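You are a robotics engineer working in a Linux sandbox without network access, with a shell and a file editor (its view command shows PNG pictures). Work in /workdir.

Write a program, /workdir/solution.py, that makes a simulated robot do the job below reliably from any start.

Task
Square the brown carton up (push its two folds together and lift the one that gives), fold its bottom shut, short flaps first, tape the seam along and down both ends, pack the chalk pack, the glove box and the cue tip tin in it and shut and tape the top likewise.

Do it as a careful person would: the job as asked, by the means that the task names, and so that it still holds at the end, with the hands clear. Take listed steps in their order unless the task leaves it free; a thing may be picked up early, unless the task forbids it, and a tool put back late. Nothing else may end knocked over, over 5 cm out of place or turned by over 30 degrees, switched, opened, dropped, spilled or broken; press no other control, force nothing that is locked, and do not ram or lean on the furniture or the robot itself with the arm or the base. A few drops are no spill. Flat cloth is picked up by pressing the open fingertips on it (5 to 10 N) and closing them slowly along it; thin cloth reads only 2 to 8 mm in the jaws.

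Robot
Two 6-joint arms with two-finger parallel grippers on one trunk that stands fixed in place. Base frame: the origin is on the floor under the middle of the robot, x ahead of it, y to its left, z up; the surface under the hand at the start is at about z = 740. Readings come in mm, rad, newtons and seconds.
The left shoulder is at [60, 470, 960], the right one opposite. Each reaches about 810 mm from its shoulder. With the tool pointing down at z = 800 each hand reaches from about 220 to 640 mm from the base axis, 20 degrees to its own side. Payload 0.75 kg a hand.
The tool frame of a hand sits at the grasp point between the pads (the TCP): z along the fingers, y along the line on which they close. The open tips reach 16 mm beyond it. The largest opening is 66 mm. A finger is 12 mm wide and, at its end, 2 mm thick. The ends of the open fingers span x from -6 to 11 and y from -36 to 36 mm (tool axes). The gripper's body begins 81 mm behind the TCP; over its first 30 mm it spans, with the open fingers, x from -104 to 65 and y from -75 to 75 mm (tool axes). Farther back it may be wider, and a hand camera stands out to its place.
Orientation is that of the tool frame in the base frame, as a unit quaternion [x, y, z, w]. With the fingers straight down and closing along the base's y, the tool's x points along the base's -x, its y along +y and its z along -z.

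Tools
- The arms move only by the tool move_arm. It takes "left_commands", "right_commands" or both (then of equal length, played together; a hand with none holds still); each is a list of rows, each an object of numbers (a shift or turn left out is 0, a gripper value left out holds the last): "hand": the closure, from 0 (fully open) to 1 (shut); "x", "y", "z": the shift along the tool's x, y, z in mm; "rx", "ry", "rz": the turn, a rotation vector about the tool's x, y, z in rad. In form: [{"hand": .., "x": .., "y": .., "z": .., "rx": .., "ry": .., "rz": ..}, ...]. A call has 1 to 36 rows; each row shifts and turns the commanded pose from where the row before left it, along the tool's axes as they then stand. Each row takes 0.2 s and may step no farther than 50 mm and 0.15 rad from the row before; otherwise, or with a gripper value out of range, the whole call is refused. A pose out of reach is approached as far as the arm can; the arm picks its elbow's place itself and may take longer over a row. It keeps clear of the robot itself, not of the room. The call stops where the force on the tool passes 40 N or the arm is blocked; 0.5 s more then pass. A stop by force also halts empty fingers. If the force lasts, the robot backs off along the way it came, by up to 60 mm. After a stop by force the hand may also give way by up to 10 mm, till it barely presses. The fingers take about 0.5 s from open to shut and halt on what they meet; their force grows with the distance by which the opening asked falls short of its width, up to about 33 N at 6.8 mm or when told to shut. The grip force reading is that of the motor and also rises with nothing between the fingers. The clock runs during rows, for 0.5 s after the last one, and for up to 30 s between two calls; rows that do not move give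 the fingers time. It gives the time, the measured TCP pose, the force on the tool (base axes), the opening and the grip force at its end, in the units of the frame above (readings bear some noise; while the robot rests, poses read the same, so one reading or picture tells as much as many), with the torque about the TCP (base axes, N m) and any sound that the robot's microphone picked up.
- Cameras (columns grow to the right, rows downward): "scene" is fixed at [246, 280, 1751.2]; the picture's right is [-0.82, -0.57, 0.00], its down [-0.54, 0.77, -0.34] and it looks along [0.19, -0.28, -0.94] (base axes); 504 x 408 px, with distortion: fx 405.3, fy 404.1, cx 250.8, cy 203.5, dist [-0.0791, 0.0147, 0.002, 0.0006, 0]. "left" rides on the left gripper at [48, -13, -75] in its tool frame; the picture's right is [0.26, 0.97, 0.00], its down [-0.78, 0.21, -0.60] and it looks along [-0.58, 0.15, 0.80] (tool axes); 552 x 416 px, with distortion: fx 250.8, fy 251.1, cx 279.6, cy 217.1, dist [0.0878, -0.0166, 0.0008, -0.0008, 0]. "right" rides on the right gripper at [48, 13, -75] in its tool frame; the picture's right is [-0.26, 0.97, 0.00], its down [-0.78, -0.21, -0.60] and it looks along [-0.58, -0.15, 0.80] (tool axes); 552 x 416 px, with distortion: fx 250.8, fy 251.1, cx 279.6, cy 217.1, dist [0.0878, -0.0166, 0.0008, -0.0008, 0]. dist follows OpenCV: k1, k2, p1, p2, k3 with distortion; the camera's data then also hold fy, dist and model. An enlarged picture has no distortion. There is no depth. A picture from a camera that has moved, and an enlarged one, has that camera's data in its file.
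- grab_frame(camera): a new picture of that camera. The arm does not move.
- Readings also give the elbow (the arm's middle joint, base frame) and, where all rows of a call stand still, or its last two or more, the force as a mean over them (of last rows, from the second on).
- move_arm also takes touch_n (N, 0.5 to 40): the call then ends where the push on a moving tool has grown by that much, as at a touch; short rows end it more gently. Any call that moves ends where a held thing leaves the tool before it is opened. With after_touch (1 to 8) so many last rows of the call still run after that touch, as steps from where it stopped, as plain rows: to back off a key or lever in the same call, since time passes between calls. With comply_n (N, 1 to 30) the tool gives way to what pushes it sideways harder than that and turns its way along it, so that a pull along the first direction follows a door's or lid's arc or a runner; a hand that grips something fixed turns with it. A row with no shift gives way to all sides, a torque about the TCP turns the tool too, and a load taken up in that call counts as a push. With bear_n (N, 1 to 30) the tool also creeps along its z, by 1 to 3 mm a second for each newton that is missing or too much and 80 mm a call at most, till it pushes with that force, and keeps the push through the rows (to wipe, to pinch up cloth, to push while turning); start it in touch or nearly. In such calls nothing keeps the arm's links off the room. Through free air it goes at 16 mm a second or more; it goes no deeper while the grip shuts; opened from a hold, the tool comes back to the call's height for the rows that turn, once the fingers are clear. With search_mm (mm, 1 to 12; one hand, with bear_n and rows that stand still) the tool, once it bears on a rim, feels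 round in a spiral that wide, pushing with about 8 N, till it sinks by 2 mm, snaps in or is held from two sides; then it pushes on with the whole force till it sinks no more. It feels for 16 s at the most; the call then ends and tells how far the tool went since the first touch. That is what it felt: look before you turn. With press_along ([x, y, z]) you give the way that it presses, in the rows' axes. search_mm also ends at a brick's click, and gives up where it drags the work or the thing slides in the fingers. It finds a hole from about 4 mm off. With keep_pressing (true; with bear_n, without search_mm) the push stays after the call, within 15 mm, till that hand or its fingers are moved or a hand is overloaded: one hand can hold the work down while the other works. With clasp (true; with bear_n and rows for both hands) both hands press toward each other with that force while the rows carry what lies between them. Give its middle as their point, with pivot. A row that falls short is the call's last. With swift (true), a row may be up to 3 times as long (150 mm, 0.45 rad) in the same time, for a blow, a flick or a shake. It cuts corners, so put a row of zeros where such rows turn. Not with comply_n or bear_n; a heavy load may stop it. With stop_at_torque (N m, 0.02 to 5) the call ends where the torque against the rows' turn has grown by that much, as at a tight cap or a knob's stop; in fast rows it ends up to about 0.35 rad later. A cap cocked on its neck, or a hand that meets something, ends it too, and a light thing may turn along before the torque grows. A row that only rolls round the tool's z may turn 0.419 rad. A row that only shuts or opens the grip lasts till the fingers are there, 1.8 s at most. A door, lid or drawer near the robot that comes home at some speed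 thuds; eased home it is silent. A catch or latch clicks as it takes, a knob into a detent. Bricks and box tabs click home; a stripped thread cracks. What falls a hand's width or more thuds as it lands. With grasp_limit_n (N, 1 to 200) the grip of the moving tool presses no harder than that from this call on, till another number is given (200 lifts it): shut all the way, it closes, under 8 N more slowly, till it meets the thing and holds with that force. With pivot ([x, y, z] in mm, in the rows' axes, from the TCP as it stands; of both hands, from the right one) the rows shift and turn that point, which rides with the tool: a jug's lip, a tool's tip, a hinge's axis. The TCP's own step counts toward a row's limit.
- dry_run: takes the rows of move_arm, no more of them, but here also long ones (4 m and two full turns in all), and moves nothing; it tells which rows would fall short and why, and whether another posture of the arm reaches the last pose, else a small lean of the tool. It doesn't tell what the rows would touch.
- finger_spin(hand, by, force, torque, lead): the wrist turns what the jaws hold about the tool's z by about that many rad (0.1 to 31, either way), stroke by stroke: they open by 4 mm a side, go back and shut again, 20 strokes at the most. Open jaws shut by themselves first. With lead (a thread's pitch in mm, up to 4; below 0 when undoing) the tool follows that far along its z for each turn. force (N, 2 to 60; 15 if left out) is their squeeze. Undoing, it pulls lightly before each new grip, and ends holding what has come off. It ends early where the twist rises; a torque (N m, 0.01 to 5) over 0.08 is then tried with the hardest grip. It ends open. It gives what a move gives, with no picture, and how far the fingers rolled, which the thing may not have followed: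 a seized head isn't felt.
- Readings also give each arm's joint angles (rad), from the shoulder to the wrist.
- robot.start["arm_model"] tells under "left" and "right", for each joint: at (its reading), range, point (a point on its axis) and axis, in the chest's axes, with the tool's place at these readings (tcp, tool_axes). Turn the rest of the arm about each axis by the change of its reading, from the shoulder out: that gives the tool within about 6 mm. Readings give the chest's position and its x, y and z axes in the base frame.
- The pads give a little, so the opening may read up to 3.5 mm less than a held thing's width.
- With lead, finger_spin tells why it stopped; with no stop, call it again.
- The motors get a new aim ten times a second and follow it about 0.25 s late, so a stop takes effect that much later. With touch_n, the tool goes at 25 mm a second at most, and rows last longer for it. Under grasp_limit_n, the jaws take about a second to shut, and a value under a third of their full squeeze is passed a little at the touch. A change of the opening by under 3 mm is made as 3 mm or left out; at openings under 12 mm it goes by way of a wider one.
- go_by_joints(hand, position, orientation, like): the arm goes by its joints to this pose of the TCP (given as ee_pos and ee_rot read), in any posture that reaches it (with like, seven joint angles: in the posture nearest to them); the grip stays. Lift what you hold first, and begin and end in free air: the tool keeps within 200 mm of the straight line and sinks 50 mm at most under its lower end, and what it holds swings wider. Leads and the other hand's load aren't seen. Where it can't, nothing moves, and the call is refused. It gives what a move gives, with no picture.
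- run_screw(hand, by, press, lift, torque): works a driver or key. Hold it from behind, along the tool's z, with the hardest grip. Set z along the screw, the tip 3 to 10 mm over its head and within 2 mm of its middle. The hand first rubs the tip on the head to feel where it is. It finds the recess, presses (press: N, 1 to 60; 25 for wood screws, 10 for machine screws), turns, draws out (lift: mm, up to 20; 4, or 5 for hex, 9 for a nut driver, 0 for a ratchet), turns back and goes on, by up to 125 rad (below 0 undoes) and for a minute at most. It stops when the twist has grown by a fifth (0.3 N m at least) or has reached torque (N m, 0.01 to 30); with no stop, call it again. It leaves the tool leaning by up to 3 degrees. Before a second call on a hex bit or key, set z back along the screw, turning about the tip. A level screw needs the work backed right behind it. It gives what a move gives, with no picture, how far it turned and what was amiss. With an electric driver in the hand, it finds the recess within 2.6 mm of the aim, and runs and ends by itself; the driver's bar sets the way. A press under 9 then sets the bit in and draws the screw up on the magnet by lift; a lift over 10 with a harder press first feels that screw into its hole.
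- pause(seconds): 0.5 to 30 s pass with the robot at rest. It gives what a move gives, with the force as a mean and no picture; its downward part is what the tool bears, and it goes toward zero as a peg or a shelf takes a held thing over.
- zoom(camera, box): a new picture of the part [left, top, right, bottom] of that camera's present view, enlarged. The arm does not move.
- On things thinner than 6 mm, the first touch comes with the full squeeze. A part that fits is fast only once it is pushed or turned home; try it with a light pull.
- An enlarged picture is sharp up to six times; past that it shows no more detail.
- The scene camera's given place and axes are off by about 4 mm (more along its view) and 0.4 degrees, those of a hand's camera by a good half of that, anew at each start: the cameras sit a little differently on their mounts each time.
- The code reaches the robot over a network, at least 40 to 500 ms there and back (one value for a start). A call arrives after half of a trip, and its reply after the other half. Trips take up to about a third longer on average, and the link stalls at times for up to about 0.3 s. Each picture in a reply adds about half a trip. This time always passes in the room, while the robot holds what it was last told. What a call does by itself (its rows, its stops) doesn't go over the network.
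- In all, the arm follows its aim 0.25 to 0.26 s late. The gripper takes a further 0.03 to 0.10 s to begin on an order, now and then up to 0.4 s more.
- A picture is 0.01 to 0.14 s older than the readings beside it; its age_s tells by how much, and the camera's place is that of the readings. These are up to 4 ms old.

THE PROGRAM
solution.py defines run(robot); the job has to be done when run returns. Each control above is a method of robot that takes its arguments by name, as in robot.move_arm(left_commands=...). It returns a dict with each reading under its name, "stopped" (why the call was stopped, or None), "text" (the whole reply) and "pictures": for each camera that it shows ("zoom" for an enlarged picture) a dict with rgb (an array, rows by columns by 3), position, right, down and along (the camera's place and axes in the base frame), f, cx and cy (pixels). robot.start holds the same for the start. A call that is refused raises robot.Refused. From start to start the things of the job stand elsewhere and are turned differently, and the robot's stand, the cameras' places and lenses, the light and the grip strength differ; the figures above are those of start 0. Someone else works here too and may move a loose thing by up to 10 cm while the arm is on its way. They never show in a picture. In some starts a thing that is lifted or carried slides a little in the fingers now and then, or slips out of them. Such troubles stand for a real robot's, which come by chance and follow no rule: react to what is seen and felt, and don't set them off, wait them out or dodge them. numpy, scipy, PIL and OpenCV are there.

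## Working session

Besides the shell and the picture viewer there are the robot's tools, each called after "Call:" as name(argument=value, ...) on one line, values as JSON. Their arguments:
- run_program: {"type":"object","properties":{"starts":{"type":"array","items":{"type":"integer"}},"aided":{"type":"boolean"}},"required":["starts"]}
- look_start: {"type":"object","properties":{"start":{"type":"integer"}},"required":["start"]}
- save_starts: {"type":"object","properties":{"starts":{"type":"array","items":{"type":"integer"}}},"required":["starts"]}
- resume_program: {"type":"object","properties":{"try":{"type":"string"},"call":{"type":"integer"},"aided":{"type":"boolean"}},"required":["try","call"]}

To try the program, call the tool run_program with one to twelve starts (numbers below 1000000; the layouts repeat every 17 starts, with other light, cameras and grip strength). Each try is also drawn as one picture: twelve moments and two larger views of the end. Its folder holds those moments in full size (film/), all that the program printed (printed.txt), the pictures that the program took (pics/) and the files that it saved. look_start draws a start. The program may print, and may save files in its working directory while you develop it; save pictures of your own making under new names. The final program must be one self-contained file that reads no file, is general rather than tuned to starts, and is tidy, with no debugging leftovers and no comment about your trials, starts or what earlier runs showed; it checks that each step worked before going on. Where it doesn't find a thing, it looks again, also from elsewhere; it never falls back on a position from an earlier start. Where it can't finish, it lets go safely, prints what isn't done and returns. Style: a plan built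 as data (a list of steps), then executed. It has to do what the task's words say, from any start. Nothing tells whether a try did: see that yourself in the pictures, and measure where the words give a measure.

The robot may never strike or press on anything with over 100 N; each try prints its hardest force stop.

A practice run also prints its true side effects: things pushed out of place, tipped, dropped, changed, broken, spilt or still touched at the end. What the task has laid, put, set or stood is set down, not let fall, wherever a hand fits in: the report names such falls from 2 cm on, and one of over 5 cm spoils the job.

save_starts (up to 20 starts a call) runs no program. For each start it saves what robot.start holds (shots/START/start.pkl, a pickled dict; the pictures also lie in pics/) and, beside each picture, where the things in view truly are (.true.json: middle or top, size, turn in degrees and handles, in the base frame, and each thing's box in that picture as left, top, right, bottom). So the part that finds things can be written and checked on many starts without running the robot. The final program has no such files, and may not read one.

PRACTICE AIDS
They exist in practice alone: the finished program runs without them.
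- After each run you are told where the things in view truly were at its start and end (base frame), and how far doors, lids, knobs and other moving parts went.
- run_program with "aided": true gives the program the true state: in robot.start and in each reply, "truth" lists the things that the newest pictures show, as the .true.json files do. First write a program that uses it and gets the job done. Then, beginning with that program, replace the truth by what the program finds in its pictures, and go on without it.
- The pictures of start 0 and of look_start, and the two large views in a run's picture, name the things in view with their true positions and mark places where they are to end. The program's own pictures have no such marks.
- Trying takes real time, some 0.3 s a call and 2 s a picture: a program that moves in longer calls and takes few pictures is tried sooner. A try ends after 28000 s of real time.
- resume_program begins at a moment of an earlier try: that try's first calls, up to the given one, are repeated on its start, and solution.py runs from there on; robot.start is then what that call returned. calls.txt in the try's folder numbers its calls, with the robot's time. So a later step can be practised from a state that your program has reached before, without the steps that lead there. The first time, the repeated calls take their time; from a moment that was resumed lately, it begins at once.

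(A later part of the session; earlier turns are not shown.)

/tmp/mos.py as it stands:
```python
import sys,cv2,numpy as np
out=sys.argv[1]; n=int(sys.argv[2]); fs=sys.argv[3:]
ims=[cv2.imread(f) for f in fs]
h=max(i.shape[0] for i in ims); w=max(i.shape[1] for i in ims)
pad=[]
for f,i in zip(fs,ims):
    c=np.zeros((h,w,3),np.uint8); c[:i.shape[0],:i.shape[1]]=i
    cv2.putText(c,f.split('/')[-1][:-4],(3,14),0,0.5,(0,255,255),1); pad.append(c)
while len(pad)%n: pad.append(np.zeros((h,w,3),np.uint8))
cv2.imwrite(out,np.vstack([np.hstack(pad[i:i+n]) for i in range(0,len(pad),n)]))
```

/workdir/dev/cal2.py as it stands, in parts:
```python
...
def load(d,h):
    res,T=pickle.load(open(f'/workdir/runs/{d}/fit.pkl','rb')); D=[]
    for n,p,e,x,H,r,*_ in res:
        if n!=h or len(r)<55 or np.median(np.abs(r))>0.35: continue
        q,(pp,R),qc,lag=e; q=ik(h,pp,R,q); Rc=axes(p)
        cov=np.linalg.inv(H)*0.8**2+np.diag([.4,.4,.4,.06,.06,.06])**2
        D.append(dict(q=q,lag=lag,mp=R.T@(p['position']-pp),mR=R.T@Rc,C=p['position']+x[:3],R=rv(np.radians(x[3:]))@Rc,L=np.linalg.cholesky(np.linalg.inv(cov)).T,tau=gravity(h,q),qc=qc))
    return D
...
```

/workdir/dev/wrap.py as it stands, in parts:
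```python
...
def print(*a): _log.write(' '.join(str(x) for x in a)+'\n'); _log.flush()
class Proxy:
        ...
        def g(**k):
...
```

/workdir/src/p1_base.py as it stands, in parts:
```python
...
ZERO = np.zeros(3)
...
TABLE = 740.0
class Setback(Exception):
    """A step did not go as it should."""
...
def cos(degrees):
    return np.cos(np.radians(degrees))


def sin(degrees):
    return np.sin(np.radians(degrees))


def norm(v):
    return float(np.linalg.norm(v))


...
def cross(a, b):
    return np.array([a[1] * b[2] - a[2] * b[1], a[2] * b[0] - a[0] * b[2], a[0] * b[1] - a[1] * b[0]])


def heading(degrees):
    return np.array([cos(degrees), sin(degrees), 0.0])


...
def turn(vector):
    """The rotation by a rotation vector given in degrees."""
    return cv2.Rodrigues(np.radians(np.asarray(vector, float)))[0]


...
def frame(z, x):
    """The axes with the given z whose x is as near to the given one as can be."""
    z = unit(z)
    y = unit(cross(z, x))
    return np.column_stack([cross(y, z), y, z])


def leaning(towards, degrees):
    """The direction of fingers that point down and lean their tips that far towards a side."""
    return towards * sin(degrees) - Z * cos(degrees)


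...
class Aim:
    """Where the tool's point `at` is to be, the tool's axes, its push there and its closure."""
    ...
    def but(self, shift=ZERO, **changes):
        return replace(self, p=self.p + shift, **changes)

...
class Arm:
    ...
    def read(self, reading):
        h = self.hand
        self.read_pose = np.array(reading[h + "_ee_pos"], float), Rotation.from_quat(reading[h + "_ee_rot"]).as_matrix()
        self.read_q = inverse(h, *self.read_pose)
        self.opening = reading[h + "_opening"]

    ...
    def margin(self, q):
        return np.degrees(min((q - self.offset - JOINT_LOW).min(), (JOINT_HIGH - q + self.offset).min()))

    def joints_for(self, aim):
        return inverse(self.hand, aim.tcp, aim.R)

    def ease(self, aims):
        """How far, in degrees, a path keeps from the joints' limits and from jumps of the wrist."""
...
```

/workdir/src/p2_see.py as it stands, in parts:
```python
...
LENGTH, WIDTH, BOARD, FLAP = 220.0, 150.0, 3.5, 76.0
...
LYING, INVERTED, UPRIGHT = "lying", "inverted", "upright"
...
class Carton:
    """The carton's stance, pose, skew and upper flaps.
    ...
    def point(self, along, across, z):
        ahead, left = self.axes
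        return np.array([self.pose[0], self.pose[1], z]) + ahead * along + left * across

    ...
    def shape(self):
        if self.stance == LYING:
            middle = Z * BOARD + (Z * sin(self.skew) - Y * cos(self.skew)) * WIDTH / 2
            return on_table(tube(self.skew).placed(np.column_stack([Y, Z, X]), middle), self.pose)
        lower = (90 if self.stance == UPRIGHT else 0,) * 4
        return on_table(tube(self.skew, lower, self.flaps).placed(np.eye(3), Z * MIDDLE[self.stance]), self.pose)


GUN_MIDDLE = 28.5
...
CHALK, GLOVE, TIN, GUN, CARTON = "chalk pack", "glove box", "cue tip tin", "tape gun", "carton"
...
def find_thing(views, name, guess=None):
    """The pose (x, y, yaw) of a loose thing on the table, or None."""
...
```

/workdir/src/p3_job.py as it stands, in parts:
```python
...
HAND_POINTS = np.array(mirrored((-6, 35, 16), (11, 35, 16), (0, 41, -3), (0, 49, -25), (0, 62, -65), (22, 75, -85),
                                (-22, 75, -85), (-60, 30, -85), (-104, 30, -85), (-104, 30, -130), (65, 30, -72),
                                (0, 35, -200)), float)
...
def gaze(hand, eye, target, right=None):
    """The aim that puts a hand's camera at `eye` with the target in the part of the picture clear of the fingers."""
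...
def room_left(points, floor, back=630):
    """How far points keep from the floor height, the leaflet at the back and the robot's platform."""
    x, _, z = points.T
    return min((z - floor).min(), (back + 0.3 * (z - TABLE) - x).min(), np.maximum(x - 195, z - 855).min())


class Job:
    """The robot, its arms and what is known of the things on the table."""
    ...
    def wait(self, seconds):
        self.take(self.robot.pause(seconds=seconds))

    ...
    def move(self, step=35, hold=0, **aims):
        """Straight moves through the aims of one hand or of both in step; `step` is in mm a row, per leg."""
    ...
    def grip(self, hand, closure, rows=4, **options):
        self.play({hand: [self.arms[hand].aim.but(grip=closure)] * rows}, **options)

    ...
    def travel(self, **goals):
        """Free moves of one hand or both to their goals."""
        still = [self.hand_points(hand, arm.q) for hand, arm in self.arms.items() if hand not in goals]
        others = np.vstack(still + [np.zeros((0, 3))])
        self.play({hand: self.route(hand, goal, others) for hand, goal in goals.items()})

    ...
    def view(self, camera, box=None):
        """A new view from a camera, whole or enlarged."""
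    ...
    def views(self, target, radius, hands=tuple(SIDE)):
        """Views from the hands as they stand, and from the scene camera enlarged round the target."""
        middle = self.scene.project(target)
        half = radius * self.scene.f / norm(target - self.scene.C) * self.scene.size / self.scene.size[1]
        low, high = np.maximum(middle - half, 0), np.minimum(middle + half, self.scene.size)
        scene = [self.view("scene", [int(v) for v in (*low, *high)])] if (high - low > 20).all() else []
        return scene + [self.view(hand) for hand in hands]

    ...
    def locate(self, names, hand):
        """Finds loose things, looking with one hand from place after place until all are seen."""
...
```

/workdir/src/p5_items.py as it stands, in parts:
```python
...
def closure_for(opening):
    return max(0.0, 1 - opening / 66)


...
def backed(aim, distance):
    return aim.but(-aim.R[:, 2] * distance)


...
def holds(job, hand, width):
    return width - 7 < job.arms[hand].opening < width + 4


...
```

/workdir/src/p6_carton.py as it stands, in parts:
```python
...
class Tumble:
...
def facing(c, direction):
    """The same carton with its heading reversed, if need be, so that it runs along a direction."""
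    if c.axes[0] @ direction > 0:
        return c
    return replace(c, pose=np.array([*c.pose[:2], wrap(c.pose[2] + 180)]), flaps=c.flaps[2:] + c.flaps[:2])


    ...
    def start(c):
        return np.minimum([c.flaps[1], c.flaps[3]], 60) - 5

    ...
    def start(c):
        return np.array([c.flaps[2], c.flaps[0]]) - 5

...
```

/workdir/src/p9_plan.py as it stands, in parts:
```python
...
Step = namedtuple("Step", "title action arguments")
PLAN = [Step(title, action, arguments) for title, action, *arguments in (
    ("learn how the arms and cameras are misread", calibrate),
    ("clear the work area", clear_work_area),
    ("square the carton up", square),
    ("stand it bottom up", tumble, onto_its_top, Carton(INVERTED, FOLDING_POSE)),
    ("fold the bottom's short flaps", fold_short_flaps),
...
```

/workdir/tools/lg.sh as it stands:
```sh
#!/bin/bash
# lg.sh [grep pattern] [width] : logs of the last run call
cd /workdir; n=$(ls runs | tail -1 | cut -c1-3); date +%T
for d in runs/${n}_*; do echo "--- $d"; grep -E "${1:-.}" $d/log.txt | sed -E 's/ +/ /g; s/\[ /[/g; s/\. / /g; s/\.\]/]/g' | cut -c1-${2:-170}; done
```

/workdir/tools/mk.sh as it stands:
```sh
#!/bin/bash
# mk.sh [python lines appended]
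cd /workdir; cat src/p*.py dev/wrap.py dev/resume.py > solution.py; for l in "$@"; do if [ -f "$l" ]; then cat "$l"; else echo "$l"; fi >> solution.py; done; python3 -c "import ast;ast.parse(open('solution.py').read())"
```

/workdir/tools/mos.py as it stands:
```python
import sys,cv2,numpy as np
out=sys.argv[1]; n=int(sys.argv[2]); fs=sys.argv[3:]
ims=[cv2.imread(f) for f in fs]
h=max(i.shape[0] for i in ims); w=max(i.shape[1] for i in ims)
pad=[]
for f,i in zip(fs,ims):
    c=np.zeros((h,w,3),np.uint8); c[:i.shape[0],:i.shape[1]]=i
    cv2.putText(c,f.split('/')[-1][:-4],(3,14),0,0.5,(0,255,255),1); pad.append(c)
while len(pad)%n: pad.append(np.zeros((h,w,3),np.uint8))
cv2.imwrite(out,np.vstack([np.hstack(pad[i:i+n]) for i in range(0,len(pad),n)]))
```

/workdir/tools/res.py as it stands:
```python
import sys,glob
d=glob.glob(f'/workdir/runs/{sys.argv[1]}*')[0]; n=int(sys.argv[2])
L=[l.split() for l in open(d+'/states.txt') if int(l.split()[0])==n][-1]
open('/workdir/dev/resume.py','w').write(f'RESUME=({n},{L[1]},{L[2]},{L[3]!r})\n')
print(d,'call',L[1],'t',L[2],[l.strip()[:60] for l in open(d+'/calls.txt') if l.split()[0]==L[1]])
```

```bash
cd /workdir; for r in 024 025 026 027 028; do echo "## $r"; cat runs/${r}_start8/printed.txt runs/${r}_start8/log.txt 2>/dev/null | cut -c1-200 | tail -24; done | head -120; ls runs/026_start8/pics runs/027_start8/pics runs/028_start8/pics runs/029_start8/pics | grep -E "zoom.png|:" | tr '\n' ' '
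```

```text
## 024
top150 C[332.0, -23.0, 866.0] yaw-89.0 tilt90 bB=2.0 fB=0.0 lB=113.7 rB=134.4 bt=-2.3 ft=5.1 lt=-0.0 rt=-0.0 bW=92.0 lW=88.0 rW=88.0
 t=62.2 l p[424.1  50.2 898.2] err[ 7.5 -9.3 22.4] re3.6 F[ 0.9  0.2 15.6] op0.0
 t=62.2 r p[ 416.  -102.9  880. ] err[-3.5  6.5  4.2] re0.8 F[0.8 3.1 3.2] op0.0
free C[334.0, -26.0, 866.0] yaw-88.0 tilt90 bB=1.3 fB=0.0 lB=61.3 rB=84.6 bt=-0.7 ft=1.5 lt=-0.0 rt=-0.0 bW=92.5 lW=87.5 rW=87.5
top150 C[333.0, -27.0, 866.0] yaw-88.0 tilt90 bB=2.2 fB=0.0 lB=113.5 rB=133.2 bt=-0.8 ft=1.8 lt=-0.0 rt=-0.0 bW=92.3 lW=87.7 rW=87.7
 t=67.9 l p[420.6  46.8 898.1] err[  4.1 -12.6  22.3] re3.5 F[  7.8 -10.9  11.9] op0.0
 t=67.9 r p[ 418.3 -103.6  879.5] err[-1.2  5.9  3.7] re1.0 F[4.5 7.8 1.6] op0.0
wait8 C[332.0, -27.0, 866.0] yaw-88.0 tilt90 bB=2.4 fB=0.0 lB=113.7 rB=133.9 bt=-0.9 ft=1.9 lt=-0.0 rt=-0.0 bW=92.3 lW=87.7 rW=87.7
free C[333.0, -27.0, 866.0] yaw-88.0 tilt90 bB=1.4 fB=0.0 lB=67.9 rB=80.0 bt=-0.4 ft=1.3 lt=-0.0 rt=-0.0 bW=92.4 lW=87.6 rW=87.6
top150 C[332.0, -27.0, 866.0] yaw-88.0 tilt90 bB=1.9 fB=0.0 lB=113.3 rB=132.5 bt=-0.6 ft=1.4 lt=-0.0 rt=-0.0 bW=92.4 lW=87.6 rW=87.6
 t=82.2 l p[421.   46.8 898.2] err[  4.5 -12.6  22.5] re3.4 F[  6.  -10.4  12.3] op0.0
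 t=82.2 r p[ 418.8 -103.1  879.8] err[-0.7  6.4  4. ] re1.0 F[4.7 5.7 2.9] op0.0
wait30 C[332.0, -27.0, 866.0] yaw-88.0 tilt90 bB=2.2 fB=0.0 lB=113.6 rB=133.6 bt=-0.9 ft=1.6 lt=-0.0 rt=-0.0 bW=92.4 lW=87.6 rW=87.6
free C[332.0, -27.0, 866.0] yaw-88.0 tilt90 bB=1.4 fB=0.0 lB=67.9 rB=87.1 bt=-0.6 ft=1.2 lt=-0.0 rt=-0.0 bW=92.6 lW=87.4 rW=87.4
top175 C[325.0, -30.0, 866.0] yaw-88.0 tilt90 bB=4.2 fB=0.0 lB=118.3 rB=146.2 bt=-2.8 ft=3.1 lt=-0.0 rt=-0.0 bW=88.9 lW=91.1 rW=91.1
 t=118.5 l p[414.1  53.6 896.9] err[ -2.1 -24.   28.4] re4.9 F[  7.1 -14.6  13.5] op0.0
 t=118.5 r p[ 411.5 -110.9  871.3] err[-8.3 16.7  2.8] re1.9 F[ 5.3 14.3  0.7] op0.0
free C[332.0, -33.0, 866.0] yaw-87.0 tilt90 bB=1.0 fB=0.0 lB=69.3 rB=84.3 bt=1.6 ft=0.4 lt=-0.0 rt=-0.0 bW=89.5 lW=90.5 rW=90.5
top175 C[326.0, -30.0, 866.0] yaw-88.0 tilt90 bB=3.9 fB=0.0 lB=119.3 rB=145.9 bt=-2.2 ft=2.2 lt=-0.0 rt=-0.0 bW=89.0 lW=91.0 rW=91.0
 t=124.3 l p[414.9  54.  896.7] err[ -1.3 -23.6  28.2] re5.1 F[  6.8 -15.1  14.7] op0.0
 t=124.3 r p[ 412.2 -110.9  871.6] err[-7.6 16.6  3.1] re2.0 F[ 5.8 14.8  1.1] op0.0
wait8 C[325.0, -30.0, 866.0] yaw-88.0 tilt90 bB=3.9 fB=0.0 lB=119.6 rB=145.8 bt=-2.5 ft=2.3 lt=-0.0 rt=-0.0 bW=88.7 lW=91.3 rW=91.3
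free C[333.0, -32.0, 866.0] yaw-88.0 tilt90 bB=0.6 fB=0.0 lB=71.8 rB=88.0 bt=1.8 ft=0.3 lt=-0.0 rt=-0.0 bW=89.4 lW=90.6 rW=90.6
free C[333.0, -32.0, 866.0] yaw-88.0 tilt90 bB=0.6 fB=0.0 lB=71.8 rB=88.0 bt=1.8 ft=0.3 lt=-0.0 rt=-0.0 bW=89.4 lW=90.6 rW=90.6
## 025
over C[334.0, -23.0, 866.0] yaw-88.0 tilt90 bB=0.0 fB=0.0 lB=149.8 rB=149.1 bt=-0.7 ft=4.2 lt=-0.0 rt=-0.0 bW=91.9 lW=88.0 rW=88.1
 t=61.0 l p[418.6  63.5 875.3] err[5.1 0.8 1.6] re0.4 F[  6.9 -13.    3.6] op0.0
 t=61.0 r p[ 423.7 -115.   877.7] err[ 7.2 -2.1  4. ] re0.8 F[ 6.8 13.2  3.9] op0.0
free C[333.0, -23.0, 866.0] yaw-88.0 tilt90 bB=0.0 fB=0.0 lB=89.1 rB=88.8 bt=-0.4 ft=2.0 lt=-0.0 rt=-0.0 bW=92.0 lW=88.0 rW=88.0
pinched C[333.0, -23.0, 866.0] yaw-89.0 tilt90 bB=0.0 fB=0.1 lB=89.1 rB=88.7 bt=-0.3 ft=1.6 lt=-0.0 rt=-0.0 bW=92.0 lW=88.0 rW=88.0
p t=77.9 r p[334.6 -24.  971.3] err[ 1.8  1.7 -3.7] re0.5 F[ 5.9 10.2  1.6] op2.3
yawed C[413.0, -105.0, 872.0] yaw-1.0 tilt91 bB=0.0 fB=-1.8 lB=89.1 rB=88.7 bt=-0.3 ft=1.5 lt=-0.0 rt=-0.0 bW=92.6 lW=87.4 rW=87.4
p t=81.8 r p[ 410.  -107.1  976.4] err[ 0.  -0.3 -0.6] re0.5 F[-7.  -6.8 -3.8] op2.3
free C[413.0, -106.0, 866.0] yaw-1.0 tilt90 bB=0.0 fB=-1.4 lB=89.0 rB=88.6 bt=-0.1 ft=1.5 lt=-0.0 rt=-0.0 bW=92.6 lW=87.4 rW=87.4
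long15 C[412.0, -105.0, 866.0] yaw-1.0 tilt90 bB=10.3 fB=11.0 lB=89.0 rB=88.6 bt=0.2 ft=1.1 lt=-0.0 rt=-0.0 bW=92.6 lW=87.4 rW=87.4
 t=93.3 l p[426.1  39.1 971.1] err[6.9 4.5 0.1] re1.0 F[-4.5  8.5  0.3] op32.9
 t=93.3 r p[422.8 -98.2 971.2] err[ 5.9 -4.6  0.1] re0.9 F[-4.8 -7.1 -0.2] op33.5
long45 C[412.0, -104.0, 866.0] yaw-1.0 tilt90 bB=34.1 fB=37.1 lB=89.0 rB=88.6 bt=0.7 ft=0.6 lt=-0.0 rt=-0.0 bW=92.6 lW=87.4 rW=87.4
 t=95.1 l p[428.4  16.3 959.6] err[9.7 7.2 1.2] re1.1 F[-4.4  9.4  3.6] op32.9
 t=95.1 r p[425.  -74.2 959.1] err[ 7.7 -6.1  0.8] re1.3 F[-4.7 -9.8  2.6] op33.5
long90 C[412.0, -103.0, 866.0] yaw-1.0 tilt90 bB=76.9 fB=80.8 lB=89.5 rB=89.4 bt=1.6 ft=-0.3 lt=-0.0 rt=-0.0 bW=92.6 lW=87.4 rW=87.4
 t=97.8 l p[427.5  -7.5 925.9] err[9.1 2.  5.4] re1.0 F[-2.4  3.7  4.9] op33.5
 t=97.8 r p[424.9 -51.3 924.9] err[ 7.2 -1.8  4.4] re1.1 F[-2.  -3.8  5.1] op33.1
free C[403.0, -103.0, 866.0] yaw-2.0 tilt90 bB=44.4 fB=46.8 lB=89.1 rB=88.7 bt=1.4 ft=-0.3 lt=-0.0 rt=-0.0 bW=92.5 lW=87.5 rW=87.5
lift gun [486.0, -462.0, 1006.0] 5.0 26 in tool: c [-45.8  16.9  14.9] h [ 39.7   0.2 -24.2] F [0.4, 0.3, -8.0] op 21.8
vertical gun [610.0, -79.0, 1101.0] 89.0 106 in tool: c [-42.8  16.8  15.8] h [ 40.1  -0.2 -27.7] F [0.5, -0.4, -2.2] op 21.8
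held C[398.0, -81.0, 866.0] yaw-5.0 tilt90 bB=69.2 fB=69.0 lB=89.1 rB=89.1 bt=4.8 ft=-1.8 lt=-0.0 rt=-0.0 bW=92.4 lW=87.6 rW=87.6
 t=127.9 l p[351.6 -30.4 925.4] err[-2.4 -6.3  4.9] re1.1 F[ 1.6 -5.9 16.1] op48.1
 t=127.9 r p[560.5 -88.2 960.3] err[ 3.7  3.  -0.2] re0.2 F[ 1.2  0.  -3. ] op21.8
## 026
Traceback (most recent call last):
  File "solution.py", line 239, in run
    b.goq(left=hold(75,0),right=(gp(b,o+l*160+Z*40,l,0),np.array([0.3,0.5,1.5,1.6,1.2,1.2]))); gun_tool(b)
    ~~~~~^^^^^^^^^^^^^^^^^^^^^^^^^^^^^^^^^^^^^^^^^^^^^^^^^^^^^^^^^^^^^^^^^^^^^^^^^^^^^^^^^^^^
  File "solution.py", line 105, in goq
    return s.play({h:p[1:-1]+[t[h][0]] for h,p in paths.items()})
           ~~~~~~^^^^^^^^^^^^^^^^^^^^^^^^^^^^^^^^^^^^^^^^^^^^^^^^
  File "solution.py", line 79, in play
    r=s.take(s.r.move_arm(**{h+'_commands':[s.row(h,p[min(i,len(p)-1)]) for i in range(i0,min(n,i0+36))] for h,p in paths.items()},**kw))
                                            ~~~~~^^^^^^^^^^^^^^^^^^^^^^
  File "solution.py", line 65, in row
    if margin(q)<0 or np.abs(q-s.q[h]).max()>0.7: raise RuntimeError(f'{h} cannot reach {w.tcp} q={np.degrees(q)} from {np.degrees(s.q[h])}')
                                                  ^^^^^^^^^^^^^^^^^^^^^^^^^^^^^^^^^^^^^^^^^^^^^^^^^^^^^^^^^^^^^^^^^^^^^^^^^^^^^^^^^^^^^^^^^^^
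RuntimeError: right cannot reach [ 583.5 -103.4 1114. ] q=[ 22.2  46.8  22.5  46.2  79.2 106.1] from [20.8 44.5 26.2 43.7 79.5 99.8]
 C[403.0, -103.0, 866.0] yaw-2.0 tilt90 bB=44.4 fB=46.8 lB=89.1 rB=88.7 ft=-0.3 lt=-0.0 rt=-0.0 bW=92.5 lW=87.5 rW=87.5
gun droop 25.9 swing -0.4 roller [-173.5  -35.    77.1] op 21.8
## 027
 C[403.0, -103.0, 866.0] yaw-2.0 tilt90 bB=44.4 fB=46.8 lB=89.1 rB=88.7 bt=1.4 ft=-0.3 lt=-0.0 rt=-0.0 bW=92.5 lW=87.5 rW=87.5
gun droop 25.9 swing -0.4 roller [-173.5  -35.    77.1] op 21.8
gun droop 28.4 swing -0.4 roller [-168.1  -33.5   83.1] op 21.8
held C[403.0, -103.0, 866.0] yaw-2.0 tilt90 bB=90.0 fB=87.3 lB=89.7 rB=89.7 bt=1.5 ft=0.6 lt=-0.0 rt=-0.0 bW=92.6 lW=87.4 rW=87.4
 t=128.5 l p[387.1 -27.8 919.4] err[-1.9 -2.5 -1.1] re0.3 F[ 1.8 -3.4 14.4] op64.8
 t=128.5 r p[554.2 -28.7 941.5] err[ 0.3  2.3 -4. ] re0.5 F[-8.3 -5.8 -7.5] op21.8
wall C[403.0, -103.0, 866.0] yaw-2.0 tilt90 bB=90.3 fB=87.9 lB=90.0 rB=90.0 bt=1.5 ft=0.5 lt=-0.0 rt=-0.0 bW=92.6 lW=87.4 rW=87.4
 t=131.9 l p[387.1 -27.8 918.9] err[-1.9 -2.5 -1.6] re0.2 F[ 0.6 -3.4 16. ] op64.8
 t=131.9 r p[529.6 -30.4 856.3] err[ -4.8   0.4 -14.2] re2.5 F[14.   4.3 -5.5] op21.8
gun droop 28.6 swing 0.8 roller [-168.1  -29.9   84.6] op 21.8
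SOUND 135.2 rip
corner C[403.0, -103.0, 866.0] yaw-2.0 tilt90 bB=90.3 fB=87.9 lB=90.0 rB=90.0 bt=1.5 ft=0.5 lt=-0.0 rt=-0.0 bW=92.6 lW=87.4 rW=87.4
 t=135.2 l p[387.  -27.9 918.9] err[-2.  -2.6 -1.6] re0.2 F[ 2.6 -5.3 16.5] op65.0
 t=135.2 r p[527.7 -28.  918.6] err[-6.7  2.9 -1.9] re2.1 F[-3.8 -5.2 -5.8] op22.0
gun droop 29.6 swing 2.3 roller [-168.   -26.    87.6] op 22.0
SOUND 139.4 rip
top C[400.0, -104.0, 866.0] yaw-2.0 tilt90 bB=90.3 fB=87.9 lB=90.0 rB=90.0 bt=0.8 ft=0.7 lt=-0.0 rt=-0.0 bW=92.6 lW=87.4 rW=87.4
 t=139.4 l p[384.8 -28.9 919. ] err[-4.2 -3.6 -1.5] re0.5 F[-0.1 -1.9 15.3] op65.3
 t=139.4 r p[502.4 -58.2 907. ] err[ 33.5 -29.6 -25.5] re4.0 F[18.5  6.6 -1.6] op24.5
gun droop 32.6 swing 9.8 roller [-165.7    0.1   98.8] op 24.5
['glove box', 'cue tip tin', 'red tape gun', 'leaflet']
## 028
  File "solution.py", line 79, in play
    r=s.take(s.r.move_arm(**{h+'_commands':[s.row(h,p[min(i,len(p)-1)]) for i in range(i0,min(n,i0+36))] for h,p in paths.items()},**kw))
                                            ~~~~~^^^^^^^^^^^^^^^^^^^^^^
  File "solution.py", line 65, in row
    if margin(q)<0 or np.abs(q-s.q[h]).max()>0.7: raise RuntimeError(f'{h} cannot reach {w.tcp} q={np.degrees(q)} from {np.degrees(s.q[h])}')
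                                                  ^^^^^^^^^^^^^^^^^^^^^^^^^^^^^^^^^^^^^^^^^^^^^^^^^^^^^^^^^^^^^^^^^^^^^^^^^^^^^^^^^^^^^^^^^^^
RuntimeError: right cannot reach [ 209.6  -13.3 1100.9] q=[ 73.5  -9.4 116.6 -36.5   6.6 176.2] from [ 72.1  -9.3 115.5 -16.9   7.  157.6]
 C[403.0, -103.0, 866.0] yaw-2.0 tilt90 bB=90.3 fB=87.9 lB=90.0 rB=90.0 bt=1.5 ft=0.5 lt=-0.0 rt=-0.0 bW=92.6 lW=87.4 rW=87.4
SOUND 138.4 rip
over C[403.0, -103.0, 866.0] yaw-2.0 tilt90 bB=90.3 fB=89.9 lB=90.0 rB=90.0 bt=1.8 ft=0.2 lt=-0.0 rt=-0.0 bW=92.6 lW=87.4 rW=87.4
 t=138.4 r p[487.8 -16.3 930.4] err[-20.6  13.2  -5.1] re3.5 F[11.4  7.7  3.6] op21.8
gun droop 29.0 swing 0.4 roller [-167.9  -32.4   86.2] op 21.8
SOUND 141.3 rip
top C[403.0, -102.0, 866.0] yaw-2.0 tilt90 bB=90.3 fB=89.9 lB=90.1 rB=90.0 bt=1.9 ft=0.1 lt=-0.0 rt=-0.0 bW=92.6 lW=87.4 rW=87.4
 t=141.3 r p[454.3 -22.3 929.7] err[-14.1   5.8  -2.8] re2.1 F[7.1 4.3 6.8] op21.8
gun droop 28.6 swing 0.4 roller [-169.1  -31.8   84.6] op 21.8
left off C[403.0, -102.0, 866.0] yaw-2.0 tilt90 bB=90.3 fB=89.9 lB=90.1 rB=90.0 bt=2.0 ft=-0.0 lt=-0.0 rt=-0.0 bW=92.6 lW=87.4 rW=87.4
 t=145.7 r p[453.6 -22.1 929.9] err[-14.8   6.   -2.6] re2.1 F[7.8 3.5 6.1] op21.8
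gun droop 29.2 swing 0.4 roller [-168.2  -31.2   86.8] op 21.8
side t=153.8 l p[418.   27.2 912.5] err[-2.3  1.6 -8. ] re1.4 F[0.8 0.9 6.8] op0.0
SOUND 160.6 rip, rip, rip, rip
near C[403.0, -103.0, 866.0] yaw-2.0 tilt90 bB=90.3 fB=89.9 lB=90.0 rB=90.0 bt=1.2 ft=0.7 lt=-0.0 rt=-0.0 bW=92.6 lW=87.4 rW=87.4
 t=160.6 r p[276.1 -24.2 909.3] err[-27.4  -1.8 -23.2] re5.1 F[ 3.9  7.3 -2.7] op21.8
gun droop 28.5 swing 0.3 roller [-167.8  -32.1   85.4] op 21.8
runs/026_start8/pics: runs/027_start8/pics: 091_zoom.png 096_zoom.png 100_zoom.png 104_zoom.png runs/028_start8/pics: 103_zoom.png 109_zoom.png 113_zoom.png 117_zoom.png 124_zoom.png runs/029_start8/pics: 129_zoom.png 132_zoom.png 135_zoom.png 138_zoom.png 141_zoom.png 144_zoom.png 147_zoom.png 150_zoom.png 
```

```bash
cd /workdir; python3 tools/mos.py /tmp/m1.png 4 runs/027_start8/pics/{096,100,104}_zoom.png runs/028_start8/pics/{109,117}_zoom.png runs/029_start8/pics/{129,135,138,141,144,147,150}_zoom.png; python3 -c "
import cv2; im=cv2.imread('/tmp/m1.png'); print(im.shape); cv2.imwrite('/tmp/m1.png',cv2.resize(im,(1600,int(1600*im.shape[0]/im.shape[1]))))"; cat runs/029_start8/printed.txt runs/029_start8/log.txt 2>/dev/null | cut -c1-150 | grep -v droop; cat runs/030_start8/printed.txt runs/030_start8/log.txt 2>/dev/null | cut -c1-150 | grep -v droop
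```

```text
(1224, 2016, 3)
 C[403.0, -103.0, 866.0] yaw-2.0 tilt90 bB=90.3 fB=89.9 lB=90.1 rB=90.0 ft=0.3 lt=-0.0 rt=-0.0 bW=92.6 lW=87.4 rW=87.4
SOUND 159.0 rip
crossed t=160.4 r p[359.6 -24.1 929.4] err[-1.9  0.2 -3.1] re0.6 F[ 2.   6.6 -2.2] op21.8
SOUND 163.6 snap
end t=163.6 r p[300.  -23.4 933.5] err[ 1.4 -1.2  1. ] re0.4 F[0.9 0.5 0.4] op21.8
round t=166.0 r p[288.9 -23.5 923.3] err[ 5.8 -1.9  2.8] re1.7 F[-0.7  1.6 -0.2] op21.8
SOUND 168.9 rip
down t=168.9 r p[286.3 -23.5 873.4] err[ 3.2 -1.9  2.9] re1.7 F[-3.7  1.  -0.1] op21.8
45 t=172.1 r p[289.3 -24.6 871.8] err[ 6.2 -3.   1.3] re2.2 F[-4.2  1.7 -7.7] op21.8
SOUND 175.1 snap
30 t=175.1 r p[303.7 -27.2 888.4] err[ 8.6 -5.1 -2.1] re2.1 F[-0.8 -1.2 -7.8] op21.8
away t=176.7 r p[281.9 -22.8 886.1] err[ 1.8 -1.3 -4.4] re1.4 F[ 2.2  6.8 -4.9] op21.8
away2 t=179.3 r p[247.1 -22.7 898.4] err[ 2.  -2.4 -2.1] re1.3 F[ 0.8 -0.1 -1.8] op21.8
 C[410.0, -105.0, 866.0] yaw-1.0 tilt90 bB=90.3 fB=89.8 lB=90.0 rB=90.0 ft=0.8 lt=-0.0 rt=-0.0 bW=92.5 lW=87.5 rW=87.5
 C[410.0, -105.0, 866.0] yaw-1.0 tilt90 bB=90.3 fB=89.8 lB=90.0 rB=90.0 bt=0.8 ft=0.8 lt=-0.0 rt=-0.0 bW=92.5 lW=87.5 rW=87.5
left t=181.5 l p[416.8  22.8 912. ] err[-3.5 -2.8 -2.5] re0.8 F[ 1.3  0.  14.7] op0.0
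SOUND 184.8 rip
on t=184.8 r p[298.3 -30.9 911.6] err[ 9.8 -4.6  3.1] re2.2 F[-5.5  5.4 -7.5] op21.8
SOUND 186.8 rip
mid t=186.8 r p[298.9 -30.6 892.8] err[10.4 -4.3  7.3] re3.0 F[-5.7  1.  -0.3] op21.8
SOUND 189.0 rip
down t=189.0 r p[298.9 -29.1 863.8] err[10.4 -2.8  8.3] re2.9 F[-6.2  0.9  0.4] op21.8
off t=190.8 r p[274.8 -29.6 857.6] err[ 5.8 -3.6  2.1] re2.0 F[ 1.4 -3.3 -0.9] op21.8
off2 t=193.3 r p[243.5 -26.2 857.2] err[ 4.5 -0.8  1.7] re1.3 F[ 2.5 -4.9 -2.2] op21.8
off3 t=196.1 r p[213.  -26.3 880.2] err[ 4.  -1.3 -0.3] re1.5 F[ 1.7 -1.2 -8.9] op21.8
 C[423.0, -107.0, 866.0] yaw2.0 tilt90 bB=90.3 fB=89.8 lB=90.0 rB=90.0 bt=0.8 ft=0.8 lt=-0.0 rt=-0.0 bW=92.5 lW=87.5 rW=87.5
```

View /tmp/m1.png

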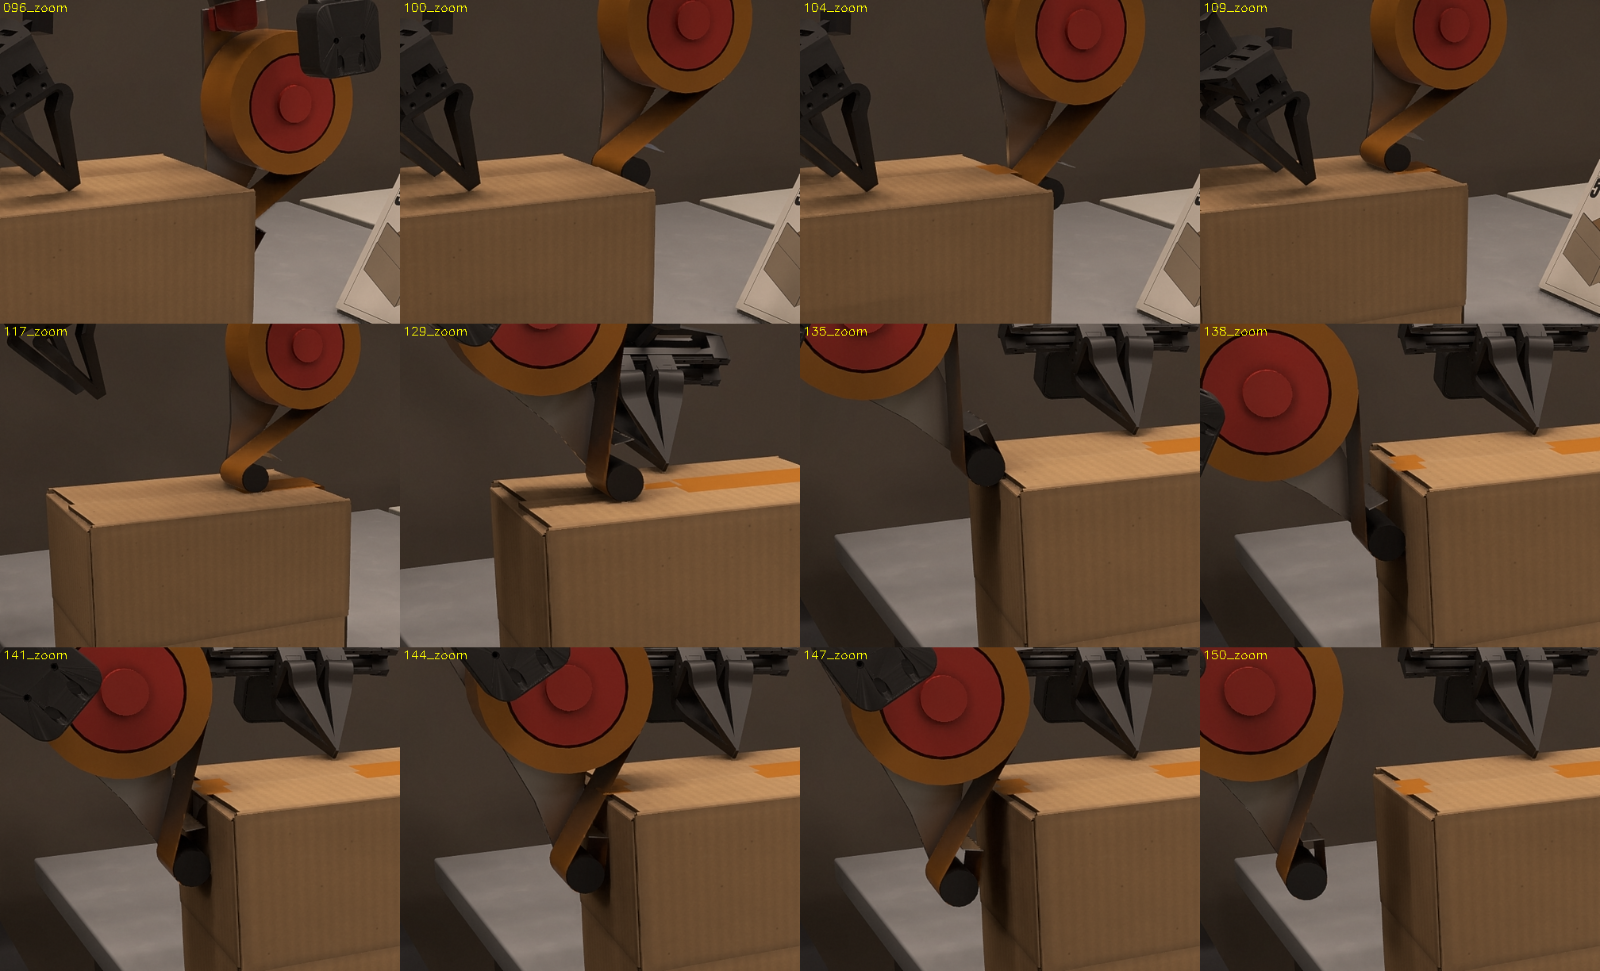

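```bash
cd /workdir; cat > dev/t13.py <<'EOF'
exec(open('dev/off.py').read())
st=pickle.load(open('shots/0/start.pkl','rb'))
class R: start=st
job=Job(R); A=job.arms
ROLLER=np.array([142,-51,28.5])
def held(lean):
    Rt=frame(leaning(X,lean),-X); return Rt.T, Rt.T@(ROLLER-[-40,-17,26])
def ga(c,G,at,s,h,lam):
    ahead,left=c.axes; u=leaning(ahead,lam); return Aim(c.point(s,0,c.crease+1.75+h),np.column_stack([u,cross(-left,u),-left])@G.T,at=at)
SCH=[(142,30,28),(142,-20,20),(140,-52,12),(125,-52,12),(125,-25,19),(125,0,25),(113,12,28),(50,12,36),(-113,12,56),(-125,-66,56),(-130,-62,28),(-160,-50,40),(-160,30,40)]
def lh(c,s,d,lean,up=0,sx=1):
    w=heading(c.pose[2]+d); return Aim(c.point(s,0,c.crease+up),frame(leaning(w,lean),w*sx),at=np.array([-5*sx,0,16.]))
for stance in (INVERTED,UPRIGHT):
  for pose in ((395,-95,20),(395,-70,20),(395,-70,10),(400,-50,10),(400,-50,20),(400,-30,0),(390,-60,30)):
    c=Carton(stance,np.array(pose,float)); o=[]
    for lean in (22,28,34,44):
        G,at=held(lean); P=[ga(c,G,at,*k) for k in SCH]; o.append(round(A['right'].ease(P)))
    L=[[round(A['left'].ease([lh(c,-25,d,l,70,sx),lh(c,-25,d,l,0,sx)])) for d,l in ((0,30),(-20,35),(-30,40),(-30,45),(-40,45))] for sx in (1,-1)]
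    G,at=held(28); P=[ga(c,G,at,*k) for k in SCH]
    print(stance,pose,o,L,[round(A['right'].margin(A['right'].joints_for(p))) for p in P],round(min(room_left(p.tcp+HAND_POINTS@p.R.T,TABLE) for p in P)))
EOF
python3 dev/t13.py
```

```text
inverted (395, -95, 20) [16, 14, 11, -148] [[-11, -11, -11, 4, 23], [-11, -11, -11, 4, 23]] [39, 31, 14, 24, 37, 44, 49, 53, 26, 15, 40, 26, 39] 74
inverted (395, -70, 20) [5, 1, -11, -11] [[-11, -11, 17, 24, 30], [-11, -11, 17, 24, 30]] [34, 24, 1, 17, 32, 40, 47, 50, 26, 18, 42, 29, 33] 74
inverted (395, -70, 10) [9, -1, -17, -1] [[-11, 11, 30, 31, 35], [-11, 11, 30, 31, 35]] [46, 39, 29, 33, 41, 48, 49, 37, 2, -2, 23, 7, 7] 74
inverted (400, -50, 10) [8, -309, -24, -1] [[-11, 23, 34, 35, 32], [-11, 23, 34, 35, 32]] [41, 34, 20, 29, 38, 44, 48, 35, 1, -2, 22, 8, 5] 74
inverted (400, -50, 20) [-11, -1, -11, -11] [[-11, 4, 28, 29, 34], [-11, 4, 28, 29, 34]] [27, 15, -11, 2, 24, 34, 43, 49, 24, 22, 40, 28, 30] 74
inverted (400, -30, 0) [-285, -245, -39, -4] [[20, 37, 34, 30, 21], [20, 37, 34, 30, 21]] [40, 41, 33, 36, 43, 38, 35, 20, 18, 32, 3, 10, 7] 74
inverted (390, -60, 30) [-11, -11, -11, -11] [[-11, -11, 2, 12, 27], [-11, -11, 2, 12, 27]] [17, -11, -11, -11, 11, 26, 37, 59, 31, 20, 47, 31, 43] 74
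upright (395, -95, 20) [13, 11, 10, 0] [[-11, -11, 13, 14, 20], [-11, -11, 13, 14, 20]] [41, 32, 21, 25, 34, 41, 46, 50, 17, 11, 33, 18, 27] 3
upright (395, -70, 20) [15, 15, 14, -273] [[-11, 10, 19, 20, 25], [-11, 10, 19, 20, 25]] [39, 29, 17, 22, 31, 38, 44, 47, 20, 15, 36, 21, 30] 3
upright (395, -70, 10) [5, -2, 0, -4] [[-11, 20, 25, 25, 28], [-11, 20, 25, 25, 28]] [45, 36, 27, 30, 38, 44, 44, 35, -2, -3, 28, 12, 6] 0
upright (400, -50, 10) [5, -3, -2, -13] [[5, 24, 28, 29, 26], [5, 24, 28, 29, 26]] [42, 33, 23, 27, 35, 42, 43, 33, -3, -3, 27, 11, 7] 0
upright (400, -50, 20) [8, 7, 5, -11] [[-11, 18, 23, 24, 28], [-11, 18, 23, 24, 28]] [36, 25, 7, 17, 28, 35, 41, 46, 24, 19, 39, 25, 28] 3
upright (400, -30, 0) [-299, -293, -273, -243] [[24, 31, 26, 23, 13], [24, 31, 26, 23, 13]] [34, 38, 30, 33, 38, 33, 30, 19, 29, 23, 16, 19, 10] 0
upright (390, -60, 30) [-11, -11, -11, -11] [[-11, -11, 15, 16, 21], [-11, -11, 15, 16, 21]] [31, 18, -11, 2, 23, 31, 37, 54, 23, 17, 41, 24, 32] 3
```

```bash
cd /workdir; cat > src/p7_tape.py <<'EOF'


# ---------------------------------------------------------------- taping

HANDLE = np.array([-40.0, -17, GUN_MIDDLE - 2])
ROLLER, ROLLER_RADIUS = np.array([142.0, -51, GUN_MIDDLE]), 12.0
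HANDLE_WIDTH = 24

Mount = namedtuple("Mount", "axes origin")


def gun_grasp(pose, lean=22):
    ahead = heading(pose[2])
    place = turn(Z * pose[2]) @ HANDLE + [pose[0], pose[1], TABLE]
    return Aim(place, frame(leaning(ahead, lean), -ahead), grip=closure_for(50))


def gun_aim(job, c, along, height, lean, push=ZERO):
    """The roller on the seam's line, `height` over the shut flaps, the handle leaning towards the robot."""
    ahead, left = c.axes
    down = leaning(ahead, lean)
    axes = np.column_stack([down, cross(down, left), -left])
    return Aim(c.point(along, 0, c.crease + BOARD / 2 + height), axes @ job.mount.axes.T, push, 1,
               job.mount.origin + job.mount.axes @ ROLLER)


def mount_gun(job, mount):
    arm = job.arms["right"]
    job.mount = mount
    arm.weight, arm.weight_at = 4.0, mount.origin + mount.axes @ [10, -5, GUN_MIDDLE]
    arm.carried = np.array([[-153, -17, 28], [154, -51, 4], [154, -51, 53], [36, 63, 4], [36, 63, 53], [90, 9, 4]]) \
        @ mount.axes.T + mount.origin


def take_gun(job):
    """Takes the tape gun by the front of its handle."""
    if "right" in job.held:
        return
    job.locate([GUN], "right")
    for _ in range(4):
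        pose = job.things[GUN]
        job.travel(right=backed(gun_grasp(pose), 120))
        seen = find_thing(job.views(gun_grasp(pose).p, 200, ["right"]), GUN, pose)
        if seen is None:
            job.locate([GUN], "right")
            continue
        job.things[GUN] = seen
        if norm(seen - pose) < 10:
            break
    else:
        raise Setback("the tape gun does not stay put")
    job.gun_home, aim = seen, gun_grasp(seen)
    job.move((25, 8), 1, right=[backed(aim, 45), aim])
    job.grip("right", 1, 5)
    if not holds(job, "right", HANDLE_WIDTH):
        raise Setback("the tape gun's handle is not between the fingers")
    job.held["right"] = GUN
    p, R = job.arms["right"].pose()
    mount_gun(job, Mount(R.T @ turn(Z * seen[2]), R.T @ ([seen[0], seen[1], TABLE] - p)))
    job.move((8, 20), right=[aim.but(Z * 60, grip=1), aim.but(Z * 200, grip=1)])
EOF
cat > dev/x5.py <<'EOF'
def gtruth(tag):
    j=J[0]; g=T['red tape gun']; p,R=j.arms['right'].pose()
    c=R.T@(np.array(g['centre'])-p); h=R.T@(np.array(g['handles'][0])-p); d=c-h
    dl=np.degrees(np.arctan2(d[2],-d[0]))+1.4; sw=np.degrees(np.arcsin(d[1]/np.linalg.norm(d)))-10.5
    G=np.array([[-cos(dl),0,sin(dl)],[0,1,0],[-sin(dl),0,-cos(dl)]]).T@turn(Z*sw); m=j.mount
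    print(f'  {tag} gun true droop {dl:.1f} swing {sw:.1f} c',c,'roller',c+G@[142,-51,0],'| model droop',round(np.degrees(np.arctan2(m.axes[2,0],-m.axes[0,0])),1),'c',m.origin+m.axes@[0,0,28.5],'roller',m.origin+m.axes@ROLLER,'op',j.arms['right'].opening)
EOF
cat > dev/x6.py <<'EOF'
def exp(job):
    take_gun(job); job.view('scene'); job.view('right'); gtruth('lifted')
    job.wait(5); job.view('scene'); gtruth('5s')
    c=facing(job.carton,X)
    for k in ((150,110,28),(142,40,20)):
        a=gun_aim(job,c,*k); mid=a.p+a.R@job.mount.axes@[-110,30,0]
        job.travel(right=a,left=gaze('left',np.array([330.,130,1200]),mid).but(grip=0))
        job.views(mid,200); gtruth(str(k))
    job.travel(left=gaze('left',np.array([520.,200,1130]),mid).but(grip=0)); job.view('left')
    job.travel(left=gaze('left',np.array([280.,30,1080]),mid).but(grip=0)); job.view('left')
PLAN.append(Step('gun',exp,()))
EOF
python3 tools/res.py 037_start14 7; tools/mk.sh dev/x5.py dev/x6.py
```

```text
/workdir/runs/037_start14 call 206 t 310.4 ['206 310.7 s grab_frame']
```

Call:
resume_program(try="037_start14", call=206, aided=true)

```text
start 14: the program ran to its end; ended at 346 s after 26 calls; force stops 0; side effects: tape gun is still touched; picture: runs/038_start14/film.png
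truly, at the start (base frame, mm): brown carton middle [351.0, -79.0, 742.0], turned -67.0 degrees; chalk pack middle [354.0, 232.0, 753.0], turned -168.0 degrees; brown carton inside top [310.0, -96.0, 818.0], turned -67.0 degrees; glove box middle [481.0, 130.0, 756.0], turned 114.0 degrees; cue tip tin middle [527.0, -5.0, 752.0], turned 6.0 degrees; brown carton front bottom flap middle [269.0, -113.0, 742.0], turned to 0.0 degrees (shut 90.0, open 0.0); brown carton left bottom flap middle [260.0, -79.0, 748.0], turned to 0.0 degrees (shut 90.0, open 0.0); brown carton left wall middle [338.0, -47.0, 748.0], turned to 2.0 degrees (shut 90.0, open 0.0); brown carton back wall middle [409.0, -218.0, 751.0], turned to 178.0 degrees (shut 90.0, open 0.0); brown carton back bottom flap middle [327.0, -252.0, 751.0], turned to 0.0 degrees (shut 90.0, open 0.0); brown carton left top flap middle [416.0, -14.0, 748.0], turned to 0.0 degrees (shut 90.0, open 0.0); brown carton front top flap middle [434.0, -45.0, 742.0], turned to 0.0 degrees (shut 90.0, open 0.0); brown carton right bottom flap middle [344.0, -283.0, 744.0], turned to -0.0 degrees (shut 90.0, open 0.0); brown carton right wall middle [423.0, -250.0, 744.0], turned to 2.0 degrees (shut 90.0, open 0.0); brown carton back top flap middle [491.0, -184.0, 751.0], turned to 0.0 degrees (shut 90.0, open 0.0); brown carton right top flap middle [501.0, -218.0, 744.0], turned to -0.0 degrees (shut 90.0, open 0.0)
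truly, at the end (base frame, mm): brown carton middle [419.0, -175.0, 866.0], turned 20.0 degrees; chalk pack middle [354.0, 232.0, 753.0], turned -168.0 degrees; brown carton inside top [394.0, -103.0, 911.0], turned 20.0 degrees; red tape gun middle [535.0, -52.0, 1110.0], turned 59.0 degrees; brown carton back bottom flap middle [384.0, -57.0, 940.0], turned to 52.8 degrees (shut 90.0, open 0.0); brown carton front bottom flap middle [409.0, -147.0, 940.0], turned to 52.8 degrees (shut 90.0, open 0.0); brown carton right bottom flap middle [465.0, -76.0, 914.0], turned to 89.3 degrees (shut 90.0, open 0.0); brown carton left bottom flap middle [327.0, -128.0, 914.0], turned to 89.0 degrees (shut 90.0, open 0.0); brown carton back wall middle [373.0, -29.0, 866.0], turned to 92.3 degrees (shut 90.0, open 0.0); brown carton right wall middle [502.0, -64.0, 866.0], turned to 87.7 degrees (shut 90.0, open 0.0); brown carton left wall middle [291.0, -139.0, 866.0], turned to 87.7 degrees (shut 90.0, open 0.0); brown carton back top flap middle [374.0, -29.0, 778.0], turned to 0.9 degrees (shut 90.0, open 0.0); brown carton left top flap middle [291.0, -139.0, 782.0], turned to -0.0 degrees (shut 90.0, open 0.0); brown carton front top flap middle [419.0, -175.0, 778.0], turned to 0.5 degrees (shut 90.0, open 0.0); leaflet middle [736.0, -53.0, 873.0], turned -91.0 degrees
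truly, parts that move: brown carton front bottom flap turns from 90 (shut) to 0 (open) degrees: 0 at the start, -2.5 to 90.3 on the way, 52.8 at the end; brown carton left bottom flap turns from 90 (shut) to 0 (open) degrees: 0 at the start, 0 to 149.6 on the way, 89 at the end; brown carton left wall turns from 90 (shut) to 0 (open) degrees: 2 at the start, 2 to 87.8 on the way, 87.7 at the end; brown carton back wall turns from 90 (shut) to 0 (open) degrees: 178 at the start, 92.2 to 178 on the way, 92.3 at the end; brown carton back bottom flap turns from 90 (shut) to 0 (open) degrees: 0 at the start, -1 to 90.3 on the way, 52.8 at the end; brown carton left top flap turns from 90 (shut) to 0 (open) degrees: 0 at the start, 0 to 0 on the way, -0 at the end; brown carton front top flap turns from 90 (shut) to 0 (open) degrees: 0 at the start, 0 to 3.6 on the way, 0.5 at the end; brown carton right bottom flap turns from 90 (shut) to 0 (open) degrees: -0 at the start, -0 to 149.8 on the way, 89.3 at the end
```

```bash
cd /workdir; tools/lg.sh . 220; cd runs/038_start14/pics; python3 /workdir/tools/mos.py /tmp/m1.png 4 $(ls *.png | sort -n | tail -12);  python3 -c "
import cv2; im=cv2.imread('/tmp/m1.png'); cv2.imwrite('/tmp/m1.png',cv2.resize(im,(1600,int(1600*im.shape[0]/im.shape[1]))))"
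```

```text
14:52:40
--- runs/038_start14
== 7 gun t=311 #207
 tape gun #210 [545.5 -498.7 -10.1] n179 s0.78 d1.4 err [-0.5 1.3 -0.1] 
 tape gun #213 [553.6 -500.3 -9.3] n98 s0.78 d1.3 err [7.6 -0.3 0.7] 
 lifted gun true droop 38.0 swing 0.3 c [-31.1 15.7 15 ] roller [-143.3 -34.5 102.6] | model droop 21.7 c [-38.6 13.4 9.2] roller [-171.3 -36.5 60.8] op 22.0
 5s gun true droop 38.1 swing 0.3 c [-31.4 16.2 15.5] roller [-143.4 -34 103.3] | model droop 21.7 c [-38.6 13.4 9.2] roller [-171.3 -36.5 60.8] op 22.0
 (150, 110, 28) gun true droop 38.7 swing 0.7 c [-29.4 21 9.7] roller [-140.6 -28.3 98.9] | model droop 21.7 c [-38.6 13.4 9.2] roller [-171.3 -36.5 60.8] op 22.0
 (142, 40, 20) gun true droop 38.6 swing 0.2 c [-31.6 20.3 11 ] roller [-142.8 -30.3 99.6] | model droop 21.7 c [-38.6 13.4 9.2] roller [-171.3 -36.5 60.8] op 22.0
== end t=345 #232
```

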